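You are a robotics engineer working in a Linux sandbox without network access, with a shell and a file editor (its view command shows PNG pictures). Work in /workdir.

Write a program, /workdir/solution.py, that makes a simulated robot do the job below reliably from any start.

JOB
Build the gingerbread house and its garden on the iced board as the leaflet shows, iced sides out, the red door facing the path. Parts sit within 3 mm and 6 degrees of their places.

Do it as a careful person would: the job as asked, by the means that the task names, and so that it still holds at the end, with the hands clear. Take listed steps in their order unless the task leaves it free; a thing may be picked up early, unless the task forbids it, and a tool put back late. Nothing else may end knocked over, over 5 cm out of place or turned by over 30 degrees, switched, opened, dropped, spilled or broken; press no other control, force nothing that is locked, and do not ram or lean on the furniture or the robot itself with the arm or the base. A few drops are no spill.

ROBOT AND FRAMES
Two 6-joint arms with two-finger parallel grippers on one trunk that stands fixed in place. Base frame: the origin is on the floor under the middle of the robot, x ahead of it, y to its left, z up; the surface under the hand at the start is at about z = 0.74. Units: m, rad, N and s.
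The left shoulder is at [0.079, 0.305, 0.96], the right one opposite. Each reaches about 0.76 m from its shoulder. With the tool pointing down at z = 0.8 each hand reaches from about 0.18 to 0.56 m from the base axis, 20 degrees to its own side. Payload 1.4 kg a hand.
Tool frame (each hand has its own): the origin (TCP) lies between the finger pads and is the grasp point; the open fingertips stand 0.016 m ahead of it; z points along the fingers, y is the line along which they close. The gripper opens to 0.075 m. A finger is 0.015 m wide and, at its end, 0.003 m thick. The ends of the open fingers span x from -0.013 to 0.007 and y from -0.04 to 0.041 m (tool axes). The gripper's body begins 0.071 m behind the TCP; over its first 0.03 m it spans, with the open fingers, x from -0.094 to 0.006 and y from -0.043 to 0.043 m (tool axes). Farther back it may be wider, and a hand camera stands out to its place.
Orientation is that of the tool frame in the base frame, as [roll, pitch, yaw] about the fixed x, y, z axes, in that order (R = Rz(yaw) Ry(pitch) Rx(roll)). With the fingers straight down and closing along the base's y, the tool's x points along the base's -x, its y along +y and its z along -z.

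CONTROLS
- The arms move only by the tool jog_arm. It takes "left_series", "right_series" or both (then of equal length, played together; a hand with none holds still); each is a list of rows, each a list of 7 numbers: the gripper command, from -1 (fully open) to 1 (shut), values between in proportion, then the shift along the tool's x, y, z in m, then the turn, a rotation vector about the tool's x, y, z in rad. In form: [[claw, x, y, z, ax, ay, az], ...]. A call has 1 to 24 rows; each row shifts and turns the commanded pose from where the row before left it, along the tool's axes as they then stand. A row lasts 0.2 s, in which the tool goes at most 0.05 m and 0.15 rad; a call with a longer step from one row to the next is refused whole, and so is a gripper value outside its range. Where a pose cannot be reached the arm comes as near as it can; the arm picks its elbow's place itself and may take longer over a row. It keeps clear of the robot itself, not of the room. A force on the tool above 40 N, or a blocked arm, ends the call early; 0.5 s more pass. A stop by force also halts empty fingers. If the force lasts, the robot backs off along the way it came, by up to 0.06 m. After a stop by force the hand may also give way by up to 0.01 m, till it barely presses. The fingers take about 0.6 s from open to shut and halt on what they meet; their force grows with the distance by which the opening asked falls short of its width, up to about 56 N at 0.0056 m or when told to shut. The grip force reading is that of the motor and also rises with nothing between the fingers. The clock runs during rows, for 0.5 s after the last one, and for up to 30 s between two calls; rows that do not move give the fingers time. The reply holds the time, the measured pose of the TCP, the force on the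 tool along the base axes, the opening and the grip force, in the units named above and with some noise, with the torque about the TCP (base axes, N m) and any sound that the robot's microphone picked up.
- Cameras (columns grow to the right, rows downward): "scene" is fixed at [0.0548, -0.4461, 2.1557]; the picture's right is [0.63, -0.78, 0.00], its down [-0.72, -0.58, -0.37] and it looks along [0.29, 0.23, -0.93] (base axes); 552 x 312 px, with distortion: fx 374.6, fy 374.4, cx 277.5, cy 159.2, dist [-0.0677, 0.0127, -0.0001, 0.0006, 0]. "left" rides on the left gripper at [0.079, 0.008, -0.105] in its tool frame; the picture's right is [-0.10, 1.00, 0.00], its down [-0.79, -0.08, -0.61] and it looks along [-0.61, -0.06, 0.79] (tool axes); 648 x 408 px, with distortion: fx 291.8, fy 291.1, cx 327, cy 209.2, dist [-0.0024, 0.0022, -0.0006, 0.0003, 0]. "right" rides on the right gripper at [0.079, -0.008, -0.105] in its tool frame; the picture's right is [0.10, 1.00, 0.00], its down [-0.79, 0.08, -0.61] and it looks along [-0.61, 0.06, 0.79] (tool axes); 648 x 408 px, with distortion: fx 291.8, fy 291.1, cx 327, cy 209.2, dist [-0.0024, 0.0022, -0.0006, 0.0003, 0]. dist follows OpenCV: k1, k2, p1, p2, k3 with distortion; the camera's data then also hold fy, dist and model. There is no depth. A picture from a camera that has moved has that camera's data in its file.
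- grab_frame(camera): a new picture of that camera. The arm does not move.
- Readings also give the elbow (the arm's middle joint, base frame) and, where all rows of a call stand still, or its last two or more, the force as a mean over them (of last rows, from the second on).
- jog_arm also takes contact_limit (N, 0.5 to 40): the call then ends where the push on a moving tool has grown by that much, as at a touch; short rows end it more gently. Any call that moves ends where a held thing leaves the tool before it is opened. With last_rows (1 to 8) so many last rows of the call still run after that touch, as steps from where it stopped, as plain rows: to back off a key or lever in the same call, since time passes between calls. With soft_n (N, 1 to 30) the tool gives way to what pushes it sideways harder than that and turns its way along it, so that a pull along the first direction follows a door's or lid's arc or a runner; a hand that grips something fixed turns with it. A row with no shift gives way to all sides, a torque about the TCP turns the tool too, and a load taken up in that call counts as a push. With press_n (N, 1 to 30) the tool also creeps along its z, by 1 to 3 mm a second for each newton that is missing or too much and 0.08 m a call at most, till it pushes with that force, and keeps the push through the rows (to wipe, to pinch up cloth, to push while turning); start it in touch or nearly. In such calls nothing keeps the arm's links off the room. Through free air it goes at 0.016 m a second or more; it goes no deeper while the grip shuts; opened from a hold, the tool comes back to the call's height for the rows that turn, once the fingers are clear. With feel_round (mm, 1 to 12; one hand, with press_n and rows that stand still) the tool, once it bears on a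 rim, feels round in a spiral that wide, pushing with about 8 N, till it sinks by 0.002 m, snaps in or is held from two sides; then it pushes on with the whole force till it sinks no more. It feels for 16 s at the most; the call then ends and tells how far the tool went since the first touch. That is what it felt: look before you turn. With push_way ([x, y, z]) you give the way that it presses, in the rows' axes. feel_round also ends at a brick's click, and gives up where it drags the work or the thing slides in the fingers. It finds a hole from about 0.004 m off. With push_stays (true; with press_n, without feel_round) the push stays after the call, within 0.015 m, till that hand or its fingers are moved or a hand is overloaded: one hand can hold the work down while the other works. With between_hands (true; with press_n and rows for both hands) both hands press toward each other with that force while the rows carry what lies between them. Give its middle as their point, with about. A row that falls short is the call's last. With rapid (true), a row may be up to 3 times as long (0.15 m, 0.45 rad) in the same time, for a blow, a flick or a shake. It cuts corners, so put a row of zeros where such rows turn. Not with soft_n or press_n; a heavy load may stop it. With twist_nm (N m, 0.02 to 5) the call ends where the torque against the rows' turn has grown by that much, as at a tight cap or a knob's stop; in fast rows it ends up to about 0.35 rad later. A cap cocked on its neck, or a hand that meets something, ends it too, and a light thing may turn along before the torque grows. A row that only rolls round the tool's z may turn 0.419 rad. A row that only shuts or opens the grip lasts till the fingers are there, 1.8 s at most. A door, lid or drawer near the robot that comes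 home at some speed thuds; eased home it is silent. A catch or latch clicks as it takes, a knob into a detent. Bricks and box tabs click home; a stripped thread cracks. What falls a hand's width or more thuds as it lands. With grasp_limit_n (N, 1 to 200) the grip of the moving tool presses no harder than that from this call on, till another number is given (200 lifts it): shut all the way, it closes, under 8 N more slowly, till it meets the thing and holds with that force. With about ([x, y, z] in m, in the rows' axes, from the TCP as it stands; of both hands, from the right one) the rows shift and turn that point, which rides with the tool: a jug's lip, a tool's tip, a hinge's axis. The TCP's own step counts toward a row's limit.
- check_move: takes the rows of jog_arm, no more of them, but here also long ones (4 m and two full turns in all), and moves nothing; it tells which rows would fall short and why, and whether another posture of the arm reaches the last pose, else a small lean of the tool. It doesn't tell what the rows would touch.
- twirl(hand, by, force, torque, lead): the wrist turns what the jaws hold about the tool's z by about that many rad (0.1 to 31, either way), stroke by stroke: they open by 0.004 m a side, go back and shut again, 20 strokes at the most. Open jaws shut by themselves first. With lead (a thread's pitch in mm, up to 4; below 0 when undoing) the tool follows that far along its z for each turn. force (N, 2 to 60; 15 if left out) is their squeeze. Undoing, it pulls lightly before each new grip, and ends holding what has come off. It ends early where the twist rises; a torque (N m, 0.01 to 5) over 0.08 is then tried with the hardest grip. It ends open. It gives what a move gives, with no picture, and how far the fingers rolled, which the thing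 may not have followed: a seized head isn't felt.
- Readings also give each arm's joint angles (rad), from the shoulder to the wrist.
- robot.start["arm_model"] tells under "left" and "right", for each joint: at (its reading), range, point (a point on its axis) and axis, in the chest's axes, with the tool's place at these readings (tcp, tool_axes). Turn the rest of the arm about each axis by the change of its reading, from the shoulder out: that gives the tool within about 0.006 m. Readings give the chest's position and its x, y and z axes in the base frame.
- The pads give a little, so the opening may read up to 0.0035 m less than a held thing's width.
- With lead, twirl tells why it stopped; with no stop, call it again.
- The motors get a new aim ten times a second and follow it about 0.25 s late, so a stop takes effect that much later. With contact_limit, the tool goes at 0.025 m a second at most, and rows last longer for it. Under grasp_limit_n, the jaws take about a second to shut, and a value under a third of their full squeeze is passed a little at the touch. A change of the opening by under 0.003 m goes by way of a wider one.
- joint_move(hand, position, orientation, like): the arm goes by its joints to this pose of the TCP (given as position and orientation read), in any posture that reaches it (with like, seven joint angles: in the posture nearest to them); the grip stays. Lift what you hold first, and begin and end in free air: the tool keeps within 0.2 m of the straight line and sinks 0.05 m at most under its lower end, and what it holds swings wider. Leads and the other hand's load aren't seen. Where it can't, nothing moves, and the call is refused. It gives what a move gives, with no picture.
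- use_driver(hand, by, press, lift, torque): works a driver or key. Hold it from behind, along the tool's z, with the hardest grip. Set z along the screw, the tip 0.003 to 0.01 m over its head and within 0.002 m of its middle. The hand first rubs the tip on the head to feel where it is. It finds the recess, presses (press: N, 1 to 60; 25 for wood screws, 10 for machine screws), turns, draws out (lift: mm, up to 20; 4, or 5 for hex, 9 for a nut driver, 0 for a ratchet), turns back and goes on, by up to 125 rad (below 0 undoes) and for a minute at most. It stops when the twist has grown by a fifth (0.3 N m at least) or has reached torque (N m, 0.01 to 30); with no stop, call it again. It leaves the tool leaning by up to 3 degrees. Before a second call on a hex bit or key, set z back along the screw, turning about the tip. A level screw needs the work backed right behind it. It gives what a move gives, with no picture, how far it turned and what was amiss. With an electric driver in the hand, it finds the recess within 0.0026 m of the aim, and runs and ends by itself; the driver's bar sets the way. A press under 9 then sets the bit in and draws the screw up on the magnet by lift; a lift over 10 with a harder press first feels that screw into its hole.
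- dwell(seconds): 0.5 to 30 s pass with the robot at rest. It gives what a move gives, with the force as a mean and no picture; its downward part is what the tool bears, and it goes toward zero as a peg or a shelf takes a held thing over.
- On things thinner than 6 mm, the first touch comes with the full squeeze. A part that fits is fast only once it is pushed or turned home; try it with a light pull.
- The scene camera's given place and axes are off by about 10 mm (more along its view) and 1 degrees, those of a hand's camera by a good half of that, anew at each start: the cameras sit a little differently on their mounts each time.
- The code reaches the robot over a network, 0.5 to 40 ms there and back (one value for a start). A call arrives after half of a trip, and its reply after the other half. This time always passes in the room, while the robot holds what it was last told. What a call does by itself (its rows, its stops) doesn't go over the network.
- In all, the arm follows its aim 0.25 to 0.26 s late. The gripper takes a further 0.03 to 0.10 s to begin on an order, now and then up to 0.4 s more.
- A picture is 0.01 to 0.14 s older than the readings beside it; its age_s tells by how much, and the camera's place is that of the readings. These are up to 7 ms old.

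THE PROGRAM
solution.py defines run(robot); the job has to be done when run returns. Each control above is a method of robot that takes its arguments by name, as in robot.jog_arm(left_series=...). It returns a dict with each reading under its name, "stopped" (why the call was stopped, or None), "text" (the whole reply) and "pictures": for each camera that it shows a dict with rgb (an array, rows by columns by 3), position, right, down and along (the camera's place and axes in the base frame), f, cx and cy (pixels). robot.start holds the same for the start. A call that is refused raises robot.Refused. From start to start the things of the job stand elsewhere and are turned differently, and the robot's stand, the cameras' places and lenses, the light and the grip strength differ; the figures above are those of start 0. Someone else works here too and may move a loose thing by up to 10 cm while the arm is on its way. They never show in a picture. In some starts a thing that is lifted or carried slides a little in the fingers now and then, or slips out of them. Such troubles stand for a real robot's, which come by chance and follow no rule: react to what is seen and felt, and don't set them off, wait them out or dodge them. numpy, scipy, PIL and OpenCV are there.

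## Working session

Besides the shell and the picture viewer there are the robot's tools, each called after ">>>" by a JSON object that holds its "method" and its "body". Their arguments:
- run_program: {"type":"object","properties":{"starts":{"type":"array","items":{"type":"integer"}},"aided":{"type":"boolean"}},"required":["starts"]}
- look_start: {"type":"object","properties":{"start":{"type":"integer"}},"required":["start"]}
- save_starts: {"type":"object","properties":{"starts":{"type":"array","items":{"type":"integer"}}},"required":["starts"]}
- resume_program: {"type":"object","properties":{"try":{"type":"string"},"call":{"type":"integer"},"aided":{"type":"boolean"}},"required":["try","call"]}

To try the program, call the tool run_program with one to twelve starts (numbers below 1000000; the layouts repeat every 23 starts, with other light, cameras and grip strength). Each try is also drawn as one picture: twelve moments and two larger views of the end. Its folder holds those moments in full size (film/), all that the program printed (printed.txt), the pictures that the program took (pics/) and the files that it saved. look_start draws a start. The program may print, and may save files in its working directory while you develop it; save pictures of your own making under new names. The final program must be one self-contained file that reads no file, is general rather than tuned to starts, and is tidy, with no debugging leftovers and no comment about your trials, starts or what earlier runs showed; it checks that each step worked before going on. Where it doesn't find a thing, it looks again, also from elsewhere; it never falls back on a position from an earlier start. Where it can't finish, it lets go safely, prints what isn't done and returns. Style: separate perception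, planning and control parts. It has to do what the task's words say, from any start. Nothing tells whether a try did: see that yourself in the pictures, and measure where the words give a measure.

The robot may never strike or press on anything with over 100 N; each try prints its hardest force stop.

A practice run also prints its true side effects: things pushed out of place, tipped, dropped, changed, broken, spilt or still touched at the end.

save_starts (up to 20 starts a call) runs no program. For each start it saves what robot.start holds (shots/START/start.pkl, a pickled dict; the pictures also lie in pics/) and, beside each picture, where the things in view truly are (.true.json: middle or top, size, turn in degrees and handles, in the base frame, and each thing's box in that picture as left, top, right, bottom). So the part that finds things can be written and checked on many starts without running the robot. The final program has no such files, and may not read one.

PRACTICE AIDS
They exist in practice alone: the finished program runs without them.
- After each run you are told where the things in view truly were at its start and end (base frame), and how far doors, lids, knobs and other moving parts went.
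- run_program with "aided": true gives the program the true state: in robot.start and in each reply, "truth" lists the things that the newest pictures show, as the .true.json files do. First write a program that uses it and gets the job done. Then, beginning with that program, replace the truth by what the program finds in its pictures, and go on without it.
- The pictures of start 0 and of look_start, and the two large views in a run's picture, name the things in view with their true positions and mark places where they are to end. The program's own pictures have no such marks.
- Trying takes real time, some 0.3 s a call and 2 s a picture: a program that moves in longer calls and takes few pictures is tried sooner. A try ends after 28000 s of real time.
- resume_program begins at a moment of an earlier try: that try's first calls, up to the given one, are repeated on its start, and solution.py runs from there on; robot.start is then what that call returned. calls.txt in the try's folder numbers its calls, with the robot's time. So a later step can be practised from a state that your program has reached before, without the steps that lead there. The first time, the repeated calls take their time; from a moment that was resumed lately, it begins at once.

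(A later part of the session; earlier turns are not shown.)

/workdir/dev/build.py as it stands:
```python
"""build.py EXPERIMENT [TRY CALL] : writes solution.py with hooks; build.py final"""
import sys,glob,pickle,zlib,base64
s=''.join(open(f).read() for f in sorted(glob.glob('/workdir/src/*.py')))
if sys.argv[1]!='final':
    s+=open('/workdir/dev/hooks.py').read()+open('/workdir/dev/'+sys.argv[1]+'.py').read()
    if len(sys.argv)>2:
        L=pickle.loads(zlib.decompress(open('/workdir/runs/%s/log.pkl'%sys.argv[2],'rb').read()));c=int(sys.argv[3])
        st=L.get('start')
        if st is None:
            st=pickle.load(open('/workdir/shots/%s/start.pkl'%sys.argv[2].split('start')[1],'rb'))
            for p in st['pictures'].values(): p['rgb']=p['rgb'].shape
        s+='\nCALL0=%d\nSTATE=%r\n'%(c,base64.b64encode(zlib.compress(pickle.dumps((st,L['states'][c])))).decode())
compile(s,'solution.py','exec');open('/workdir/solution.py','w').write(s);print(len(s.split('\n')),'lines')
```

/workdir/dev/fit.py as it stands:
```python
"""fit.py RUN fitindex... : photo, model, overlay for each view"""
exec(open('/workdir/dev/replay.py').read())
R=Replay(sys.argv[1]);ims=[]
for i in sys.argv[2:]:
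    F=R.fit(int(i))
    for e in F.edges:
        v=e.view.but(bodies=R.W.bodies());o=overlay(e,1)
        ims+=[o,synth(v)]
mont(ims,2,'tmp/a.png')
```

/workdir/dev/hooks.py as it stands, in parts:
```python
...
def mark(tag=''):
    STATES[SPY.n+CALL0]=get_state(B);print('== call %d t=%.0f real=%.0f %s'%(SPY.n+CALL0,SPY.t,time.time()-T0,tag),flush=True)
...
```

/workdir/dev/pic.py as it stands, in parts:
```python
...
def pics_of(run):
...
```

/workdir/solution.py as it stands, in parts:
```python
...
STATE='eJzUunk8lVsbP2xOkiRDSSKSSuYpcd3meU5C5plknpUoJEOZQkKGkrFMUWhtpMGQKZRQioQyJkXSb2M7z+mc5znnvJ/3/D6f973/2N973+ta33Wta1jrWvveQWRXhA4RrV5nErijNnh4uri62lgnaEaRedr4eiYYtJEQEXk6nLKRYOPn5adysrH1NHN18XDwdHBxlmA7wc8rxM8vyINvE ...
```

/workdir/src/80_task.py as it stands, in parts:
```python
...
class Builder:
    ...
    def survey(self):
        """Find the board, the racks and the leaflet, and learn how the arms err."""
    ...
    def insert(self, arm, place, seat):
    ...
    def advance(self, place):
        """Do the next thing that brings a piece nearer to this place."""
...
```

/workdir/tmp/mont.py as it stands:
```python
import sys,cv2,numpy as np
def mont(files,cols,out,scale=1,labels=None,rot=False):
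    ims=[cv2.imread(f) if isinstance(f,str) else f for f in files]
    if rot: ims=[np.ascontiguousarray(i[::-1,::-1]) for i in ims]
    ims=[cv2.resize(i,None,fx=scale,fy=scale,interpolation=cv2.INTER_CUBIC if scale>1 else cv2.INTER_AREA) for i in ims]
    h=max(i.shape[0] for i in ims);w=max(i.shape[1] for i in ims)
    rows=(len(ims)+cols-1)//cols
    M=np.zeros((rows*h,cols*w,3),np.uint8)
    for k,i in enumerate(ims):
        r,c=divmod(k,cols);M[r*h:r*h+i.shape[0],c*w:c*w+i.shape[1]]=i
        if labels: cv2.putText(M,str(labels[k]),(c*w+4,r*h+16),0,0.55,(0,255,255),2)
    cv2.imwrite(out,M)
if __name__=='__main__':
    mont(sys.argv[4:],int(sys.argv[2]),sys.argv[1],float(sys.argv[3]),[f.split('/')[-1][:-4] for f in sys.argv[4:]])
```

View /workdir/tmp/a.png

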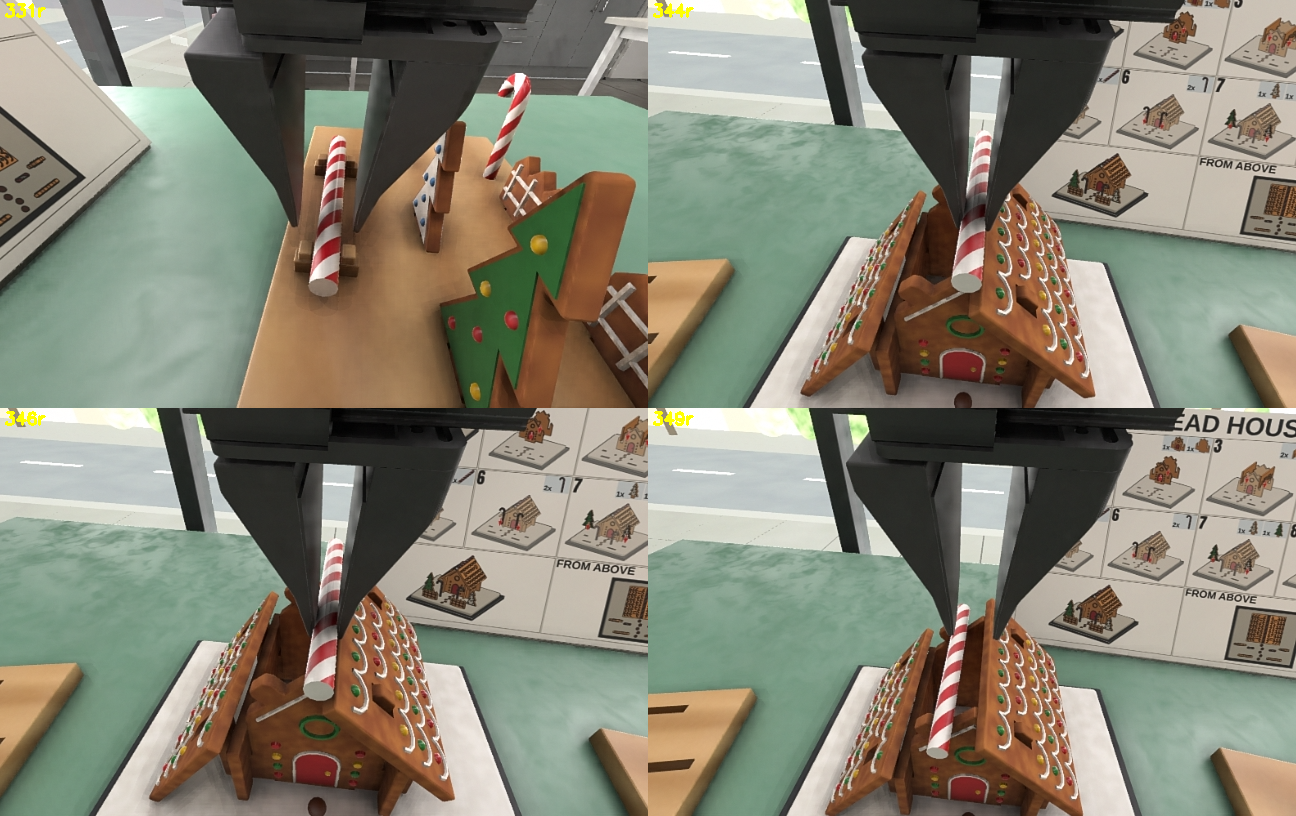

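```bash
cd /workdir; python3 - <<'E'
import sys;sys.path.insert(0,'dev')
from pic import pics_of
d,L,P=pics_of('036')
last=None
for i,(n,kw,k) in enumerate(L['log']):
    c=i+1+L['call0']
    for t in k.get('truth') or []:
        if 'roof' in t['name'] and t['centre'][1]>-0.1 and t['centre'][1]<0.1:
            cur=[round(x,3) for x in t['centre']]
            if cur!=last: print(c,n,cur,{a:b for a,b in t.items() if a not in('centre','name')});last=cur
for i,(n,kw,k) in enumerate(L['log']):
    c=i+1+L['call0']
    if 305<c<326 and n=='jog_arm': print(c,[ (a[0],len(v)) for a,v in kw.items()],k['left_position'],k['right_position'],k['left_force'],k['right_force'])
E
python3 dev/pic.py 036 3 0.66 310 311 317 318 321 322
```

```text
275 jog_arm [0.538, -0.031, 0.804] {'size': [0.124, 0.007, 0.088], 'yaw': 180.0, 'tilt': 34, 'foot_top_z': [0.765, 0.842]}
347 jog_arm [0.538, -0.031, 0.803] {'size': [0.124, 0.007, 0.088], 'yaw': 180.0, 'tilt': 35, 'foot_top_z': [0.765, 0.842]}
306 [('l', 6)] [0.3308, 0.1413, 1.04] [0.3318, 0.0496, 0.9927] [0.4, -0.4, -0.5] [-0.9, -1.0, 0.5]
307 [('r', 20)] [0.331, 0.1414, 1.0404] [0.4818, -0.1544, 0.8506] [0.0, 0.0, -1.8] [-0.3, 0.0, -0.6]
308 [('l', 1)] [0.3304, 0.1414, 1.0408] [0.4817, -0.1544, 0.8505] [0.5, 0.0, -1.3] [-0.6, 0.2, 0.2]
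309 [('l', 24)] [0.5194, -0.0443, 0.9136] [0.4816, -0.1546, 0.8503] [-2.2, 1.4, 0.2] [0.1, -0.7, 0.0]
312 [('r', 4)] [0.5194, -0.0445, 0.9137] [0.4848, -0.1528, 0.8476] [-2.0, 0.3, 0.4] [-0.2, -0.4, 0.5]
315 [('r', 7)] [0.5195, -0.0447, 0.9137] [0.4855, -0.1396, 0.8378] [-2.5, 0.8, 0.0] [-1.3, -1.3, 0.3]
316 [('r', 5)] [0.5195, -0.0448, 0.9137] [0.4867, -0.1369, 0.8363] [-1.7, 1.3, -0.1] [-1.0, -1.6, 0.8]
319 [('r', 1)] [0.5195, -0.0449, 0.9137] [0.4861, -0.135, 0.8361] [-1.2, 0.5, 0.4] [-0.2, 0.1, 0.4]
320 [('r', 6)] [0.5195, -0.045, 0.9138] [0.4439, -0.1247, 0.8489] [-2.3, 0.6, 0.3] [0.5, -0.3, -1.2]
323 [('r', 1)] [0.5195, -0.0451, 0.9138] [0.4435, -0.1252, 0.8491] [-1.8, 1.1, 0.1] [0.4, 0.4, -1.8]
324 [('r', 1)] [0.5195, -0.0452, 0.9138] [0.4432, -0.1253, 0.8497] [-1.6, 0.8, 0.4] [0.3, 0.1, -0.6]
325 [('r', 24)] [0.5198, -0.0455, 0.9139] [0.5236, -0.3113, 0.9291] [-1.3, 0.9, 0.3] [-2.4, -0.2, -0.2]
```

View /workdir/tmp/a.png

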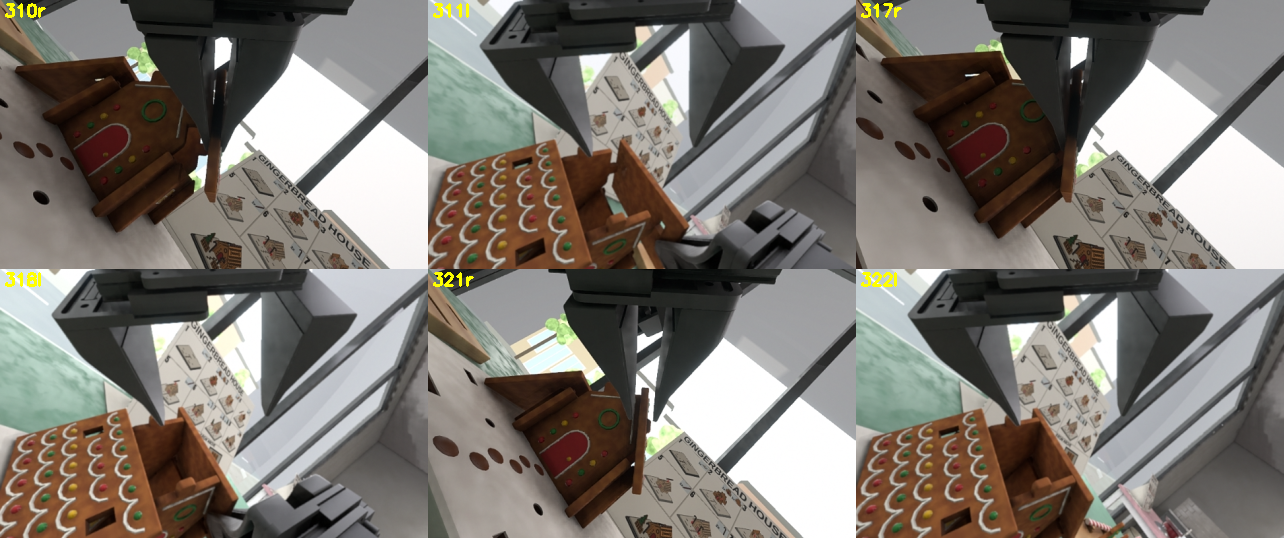

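```bash
cd /workdir; cat > dev/x4.py <<'E'
def main(B):
    W=B.world
    if not STATE: B.survey();mark('surveyed')
    for pl in W.places[7:]:
        n=0
        while pl.piece is None and n<6: B.advance(pl);mark(pl.name);n+=1
VERBOSE=0
E
python3 dev/build.py x4
```

```text
2138 lines
```

>>> {"method": "run_program", "body": {"starts": [2,13], "aided": true}}

```text
start 2: the program ran to its end; ended at 292 s after 194 calls; force stops 0; side effects: none; picture: runs/037_start2/film.png
truly, at the start (base frame, m): gingerbread door gable middle [0.514, 0.335, 0.806], turned -79.0 degrees; gingerbread window gable middle [0.542, 0.195, 0.806], turned -79.0 degrees; gingerbread side wall middle [0.408, 0.313, 0.775], turned -79.0 degrees; gingerbread side wall middle [0.436, 0.174, 0.775], turned -79.0 degrees; gingerbread roof panel middle [0.461, 0.324, 0.79], turned -79.0 degrees; gingerbread roof panel middle [0.489, 0.185, 0.79], turned -79.0 degrees; peppermint stick middle [0.53, -0.442, 0.771], turned -8.0 degrees; tall gingerbread tree middle [0.49, -0.358, 0.791], turned -98.0 degrees; small gingerbread tree middle [0.481, -0.432, 0.781], turned -98.0 degrees; gingerbread fence middle [0.437, -0.349, 0.769], turned -98.0 degrees; gingerbread fence middle [0.427, -0.427, 0.769], turned -98.0 degrees; candy cane middle [0.418, -0.491, 0.784], turned -98.0 degrees; candy cane middle [0.47, -0.508, 0.784], turned -98.0 degrees; wall panel rack middle [0.475, 0.254, 0.749], turned -79.0 degrees; garden piece rack middle [0.478, -0.435, 0.755], turned -98.0 degrees
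truly, at the end (base frame, m): gingerbread door gable middle [0.514, 0.335, 0.806], turned -79.0 degrees; gingerbread window gable middle [0.542, 0.195, 0.806], turned -79.0 degrees; gingerbread side wall middle [0.408, 0.313, 0.775], turned -79.0 degrees; gingerbread side wall middle [0.436, 0.174, 0.775], turned -79.0 degrees; gingerbread roof panel middle [0.461, 0.324, 0.79], turned -79.0 degrees; gingerbread roof panel middle [0.489, 0.185, 0.79], turned -79.0 degrees; peppermint stick middle [0.53, -0.442, 0.771], turned -8.0 degrees; tall gingerbread tree middle [0.46, -0.012, 0.799], turned -90.0 degrees; small gingerbread tree middle [0.46, -0.188, 0.789], turned -91.0 degrees; gingerbread fence middle [0.413, -0.041, 0.777], turned -90.0 degrees; gingerbread fence middle [0.413, -0.157, 0.777], turned -90.0 degrees; candy cane middle [0.451, -0.055, 0.792], turned 90.0 degrees; candy cane middle [0.451, -0.145, 0.792], turned -91.0 degrees; iced house board middle [0.505, -0.1, 0.753], turned -90.0 degrees; garden piece rack middle [0.478, -0.435, 0.755], turned -98.0 degrees; wall panel rack middle [0.475, 0.254, 0.749], turned -79.0 degrees
 0.0, -1.0] y[-0.0, -1.0, -0.0] c0.2)']
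   77 pinch right 6.7 -> 6.8 mm 4.8 N
   held off plan by [-0.3  0.2 -0.6  2.7 -1.3  0.3]
== call 78 t=123 real=169 left tree
 > insert: cost 0.2 ['r(w7 at 5,48 z[-0.3, 0.0, -1.0] y[-0.0, -1.0, -0.0] c0.0)']
 h(1.1 2.0 20.5) p89(1.6 0.5 5.4)F1 h(1.6 0.5 5.4) p90(1.3 0.5 1.1)F2 s92(0.8 0.4 0.0) placed96(0.8 0.2 -0.2)
== call 96 t=150 real=217 left tree
 > take: cost 0.3 ['r(w7 at 4,33 z[-0.3, 0.0, -1.0] y[0.0, 1.0, 0.0] c0.2)']
   105 pinch right 6.7 -> 7.0 mm 4.7 N
   held off plan by [ 0.1 -0.2 -0.8  6.   1.6  1.6]
== call 106 t=168 real=237 right tree
 > insert: cost 0.1 ['r(w7 at 4,34 z[-0.3, -0.0, -1.0] y[0.0, 1.0, -0.0] c0.0)']
 h(-1.1 -1.1 20.0) p114(-1.5 -0.0 9.8)F4 h(-0.5 1.1 15.1) p116(-0.7 0.3 4.8)F1 h(-0.7 0.3 4.8) p117(-0.8 0.1 0.2)F4 s119(-0.3 -0.1 0.2) placed123(-0.3 -0.1 0.2)
== call 123 t=186 real=272 right tree
 > take: cost 0.6 ['r(w7 at -21,25 z[0.0, 0.0, -1.0] y[-0.0, -1.0, -0.0] c0.3)']
   134 pinch right 6.7 -> 6.8 mm 4.4 N
   held off plan by [-0.5  0.1  0.9 -0.9  0.8  1.1]
== call 135 t=205 real=292 left fence
 > insert: cost 0.3 ['r(w7 at -21,24 z[0.0, -0.0, -1.0] y[-0.0, -1.0, 0.0] c0.0)']
 h(1.6 2.6 19.8) p142(3.3 0.9 12.8)F4 h(2.7 1.0 16.9) p144(1.8 2.2 11.7)F4 s145(1.8 3.4 12.2) h(0.4 1.6 17.4) p147(0.4 2.1 12.2)F4 h(1.5 0.3 17.9) p149(2.0 -0.2 11.4)F4 s150(2.0 0.6 11.5) h(-0.4 1.8 16.4) p152(-0.0 1.4 11.2)F5 h(-1.3 1.2 17.7) p154(-0.2 1.2 10.8)F5 s155(-0.2 2.3 11.6) h(0.2 1.1 16.3) p157(1.7 -0.1 11.0)F3 h(1.6 -0.1 15.9) p159(1.8 -0.4 8.5)F2 h(1.8 -0.4 8.5) p160(0.6 0.2 3.9)F1 h(0.3 -0.8 5.6) p162(-0.3 -0.5 1.2)F3 s163(-1.0 0.0 1.0) placed166(0.0 0.3 1.0)
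== call 166 t=252 real=362 left fence
 > take: cost 0.6 ['r(w7 at 1,27 z[-0.5, 0.0, -0.9] y[0.0, 1.0, 0.0] c0.4)']
   177 pinch right 6.7 -> 6.7 mm 5.3 N
   held off plan by [ 0.8 -0.5  0.2  1.8 -0.4 -3.2]
== call 178 t=273 real=381 right fence
 > insert: cost 0.2 ['r(w7 at 1,27 z[-0.5, -0.0, -0.9] y[-0.0, 1.0, 0.0] c0.0)']
 h(1.2 -1.1 17.1) p187(0.2 -0.0 3.1)F2 h(0.2 -0.0 3.1) p188(-0.1 0.4 1.1)F3 s190(-0.3 -0.1 1.0) placed194(-0.5 -0.5 0.9)
== call 194 t=292 real=421 right fence
== call 194 t=292 real=421 end; pictures 60
left flaws [  0.9  -0.3  -0.7   3.1 -21.2  -2.3   0.4  13.    9.8 -24.5  16.   76.8   2.4  -0.8   1.1  -0.4   0.6   1. ] droop [-0.5  0.6 -1.6 -0.5 -1.5 -1.7]
right flaws [ -2.8   0.9   0.7  -1.7 -12.2  13.5   3.3  20.1 -13.4 -17.2  54.   51.1   3.3   1.5   0.4   0.    1.4   0.6] droop [ 0.4 -4.7  2.1 -1.8 -0.5 -0. ]

start 13: the program ran to its end; ended at 176 s after 116 calls; force stops 0; side effects: gb tree tall is still touched; picture: runs/037_start13/film.png
truly, at the start (base frame, m): gingerbread door gable middle [0.475, 0.388, 0.806], turned -65.0 degrees; gingerbread window gable middle [0.535, 0.259, 0.806], turned -65.0 degrees; gingerbread side wall middle [0.377, 0.342, 0.775], turned -65.0 degrees; gingerbread side wall middle [0.437, 0.214, 0.775], turned -65.0 degrees; gingerbread roof panel middle [0.426, 0.365, 0.79], turned -65.0 degrees; gingerbread roof panel middle [0.486, 0.236, 0.79], turned -65.0 degrees; peppermint stick middle [0.503, -0.372, 0.771], turned -4.0 degrees; tall gingerbread tree middle [0.459, -0.291, 0.791], turned -94.0 degrees; small gingerbread tree middle [0.454, -0.364, 0.781], turned -94.0 degrees; gingerbread fence middle [0.406, -0.285, 0.769], turned -94.0 degrees; gingerbread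 fence middle [0.4, -0.362, 0.769], turned -94.0 degrees; candy cane middle [0.395, -0.427, 0.784], turned -94.0 degrees; candy cane middle [0.448, -0.441, 0.784], turned -94.0 degrees; wall panel rack middle [0.456, 0.301, 0.749], turned -65.0 degrees; garden piece rack middle [0.452, -0.368, 0.755], turned -94.0 degrees
truly, at the end (base frame, m): gingerbread door gable middle [0.475, 0.388, 0.806], turned -65.0 degrees; gingerbread window gable middle [0.535, 0.259, 0.806], turned -65.0 degrees; gingerbread side wall middle [0.377, 0.342, 0.775], turned -65.0 degrees; gingerbread side wall middle [0.437, 0.214, 0.775], turned -65.0 degrees; gingerbread roof panel middle [0.426, 0.365, 0.79], turned -65.0 degrees; gingerbread roof panel middle [0.486, 0.236, 0.79], turned -65.0 degrees; peppermint stick middle [0.504, -0.372, 0.771], turned -4.0 degrees; tall gingerbread tree middle [0.465, 0.037, 0.815], turned -91.0 degrees; small gingerbread tree middle [0.454, -0.364, 0.781], turned -94.0 degrees; gingerbread fence middle [0.406, -0.284, 0.769], turned -94.0 degrees; gingerbread fence middle [0.4, -0.362, 0.769], turned -94.0 degrees; candy cane middle [0.451, -0.095, 0.792], turned -91.0 degrees; candy cane middle [0.452, -0.005, 0.792], turned 88.0 degrees; iced house board middle [0.505, -0.05, 0.753], turned -90.0 degrees; wall panel rack middle [0.456, 0.301, 0.749], turned -65.0 degrees; garden piece rack middle [0.452, -0.368, 0.755], turned -94.0 degrees
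 10.7)F5 h(-0.3 0.3 16.4) p73(-1.3 1.8 10.7)F6 s75(-2.3 2.1 10.9) h(0.4 -0.5 16.3) p77(-1.3 1.7 11.0)F5 h(0.7 -0.9 15.4) p79(-1.7 2.4 11.2)F6 s81(-2.0 2.9 10.9) h(0.1 0.7 16.4) p83(-0.6 1.4 11.2)F4 h(0.2 -0.2 17.2) p85(-1.2 2.2 11.3)F6 s87(-1.8 2.5 10.8) h(1.2 -1.0 16.0) p89(-1.3 2.3 10.9)F4 h(-0.3 0.7 17.6) p91(0.6 0.0 5.4)F1 h(0.6 0.0 5.4) p92(0.5 0.1 -0.7)F3 s94(0.0 0.4 -1.2) placed98(0.7 0.1 -1.1)
== call 98 t=146 real=228 right cane
 > take: cost 0.5 ['r(w7 at -0,54 z[-0.5, 0.0, -0.9] y[-0.0, -1.0, -0.0] c0.3)']
   109 pinch right 6.7 -> 6.7 mm 5.1 N
   held off plan by [ 1.5 -0.3 -0.6 -0.1  2.9 -1.2]
== call 110 t=161 real=245 left tree
 > insert: cost 0.2 ['r(w7 at 1,54 z[-0.5, -0.0, -0.9] y[0.0, -1.0, -0.0] c0.0)']
REJ   fit29 N 115r 116l: tall tree 202/0.14, board 1530/0.78, cane 48/1.00, cane 380/0.77 | left hand 0.9/1, right hand 1.1/2, tall tree 1.3/11
REJ   fit30 R 115r 116l: tall tree 182/0.24, board 1571/0.78, cane 49/1.00, cane 381/0.77 | left hand 0.8/1, right hand 1.0/2, tall tree 7.6/41
Traceback (most recent call last):
  File "solution.py", line 2125, in run
    try: main(B)
         ~~~~^^^
  File "solution.py", line 2136, in main
    while pl.piece is None and n<6: B.advance(pl);mark(pl.name);n+=1
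                                    ~~~~~~~~~^^^^
  File "solution.py", line 2030, in advance
    self.insert(holder, place, planner.leaves(holder, place, hold)[1][0])
    ~~~~~~~~~~~^^^^^^^^^^^^^^^^^^^^^^^^^^^^^^^^^^^^^^^^^^^^^^^^^^^^^^^^^^
  File "solution.py", line 2107, in g
    print(' > %s: cost %.1f %s'%(name,s.route.cost,[desc(*h) for h in s.route.holds]));r=f(s,*a)
                                                                                         ~^^^^^^
  File "solution.py", line 1979, in insert
    look(NORMAL)
    ~~~~^^^^^^^^
  File "solution.py", line 1974, in look
    self.look_at_held(piece, cameras, world.on(world.board), stages)
    ~~~~~~~~~~~~~~~~~^^^^^^^^^^^^^^^^^^^^^^^^^^^^^^^^^^^^^^^^^^^^^^^
  File "solution.py", line 1890, in look_at_held
    raise Stuck("the %s is not in the fingers as it was" % piece.name)
<run_path>.Stuck: the tall tree is not in the fingers as it was

== call 116 t=176 real=272 end; pictures 38
left flaws [ 1.1 -0.4  1.1 -2.1 -3.  -0.9  0.2  3.6 14.5 35.4 17.  13.5  2.9  0.1  1.1 -0.1  1.1  1. ] droop [ 0.5  1.3 -1.  -1.5 -0.4  2. ]
right flaws [  1.    3.9   0.4  -4.3 -11.5   7.2   1.9   6.8  14.2  45.2  20.4 -20.8   2.5   0.4   0.7   0.2   1.5   0.4] droop [-1.3 -1.4  4.1 -8.1  2.7 -0. ]
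```

```bash
cd /workdir; grep -v "^==\|held off" runs/037_start2/printed.txt | head -9 | cut -c1-1500;  grep -v "^==\|held off" runs/037_start13/printed.txt | head -9 | cut -c1-1200; python3 dev/fit.py 037_start13 29
```

```text
 > take: cost 0.4 ['r(w8 at 4,61 z[0.5, 0.0, -0.9] y[0.0, 1.0, 0.0] c0.3)']
   20 pinch right 7.7 -> 7.7 mm 9.9 N
 > insert: cost 0.1 ['r(w8 at 4,62 z[0.5, -0.0, -0.9] y[0.0, 1.0, -0.0] c0.0)']
 h(0.0 1.7 20.2) p31(1.0 -1.0 5.3)F1 h(1.0 -1.0 5.3) p32(0.6 -0.7 -1.1)F3 s34(-0.1 0.2 -1.4) placed38(-0.1 0.3 -1.3)
 > take: cost 0.7 ['r(w8 at 6,62 z[0.0, 0.0, -1.0] y[-0.0, -1.0, -0.0] c0.6)']
   49 pinch right 7.7 -> 7.7 mm 9.6 N
 > insert: cost 0.2 ['r(w8 at 6,62 z[0.0, 0.0, -1.0] y[0.0, -1.0, -0.0] c0.0)']
 h(1.5 1.0 16.7) p55(1.0 1.5 10.8)F6 h(0.6 0.6 16.0) p57(0.3 1.2 10.7)F6 s58(0.1 1.8 10.8) h(2.0 -2.7 15.1) p60(0.2 1.4 11.2)F6 h(1.2 -0.9 15.2) p62(1.1 -0.3 4.1)F1 h(1.1 -0.3 4.1) p63(1.2 -0.2 -1.0)F6 s64(0.3 0.2 -1.2) placed67(0.8 0.0 -0.3)
 > take: cost 0.4 ['r(w7 at 6,48 z[-0.3, 0.0, -1.0] y[-0.0, -1.0, -0.0] c0.2)']
 > take: cost 0.4 ['r(w8 at 4,61 z[0.5, 0.0, -0.9] y[0.0, 1.0, 0.0] c0.3)']
   21 pinch right 7.7 -> 7.8 mm 9.8 N
 > insert: cost 0.1 ['r(w8 at 5,62 z[0.5, -0.0, -0.9] y[0.0, 1.0, 0.0] c0.0)']
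 h(0.6 -1.1 18.5) p32(-0.7 0.4 10.4)F5 h(1.5 -0.8 14.5) p34(0.0 0.6 10.0)F3 s36(-0.8 1.4 10.5) h(0.7 -2.0 14.3) p38(-1.9 1.2 10.2)F5 h(1.8 -1.7 14.7) p40(-1.6 2.3 10.2)F5 s42(-2.0 2.7 10.5) h(0.8 -3.1 14.0) p44(-0.9 -1.0 6.8)F1 h(-0.9 -1.0 6.8) p45(-0.7 -1.4 -1.3)F4 s47(-0.4 0.1 -1.3) placed51(0.0 0.1 -0.6)
 > take: cost 0.5 ['r(w8 at 6,62 z[0.0, 0.0, -1.0] y[-0.0, -1.0, -0.0] c0.4)']
   61 pinch right 7.7 -> 8.0 mm 9.4 N
 > insert: cost 0.2 ['r(w8 at 6,61 z[0.0, -0.0, -1.0] y[-0.0, -1.0, 0.0] c0.0)']
 h(-1.9 -0.6 19.1) p71(-1.8 0.9 10.7)F5 h(-0.3 0.3 16.4) p73(-1.3 1.8 10.7)F6 s75(-2.3 2.1 10.9) h(0.4 -0.5 16.3) p77(-1.3 1.7 11.0)F5 h(0.7 -0.9 15.4) p79(-1.7 2.4 11.2)F6 s81(-2.0 2.9 10.9) h(0.1 0.7 16.4) p83(-0.6 1.4 11.2)F4 h(0.2 -0.2 17.2) p85(-1.2 2.2 11.3)F6 s87(-1.8 2.5 10.8) h(1.2 -1.0 16.0) p89(-1.3 2.3 10.9)F4 h(-0.3 0.7 17.6) p91(0.6 0.0 5.4)F1 h(0.6 0.0 5.4) p92(0.5 0.1 -0.7)F3 s94(0.0 0.4 -1.2) placed98(0.7 0.1 -1.1)
 > take: cost 0.5 ['r(w7 at -0,54 z[-0.5, 0.0, -0.9] y[-0.0, -1.0, -0.0] c0.3)']
```

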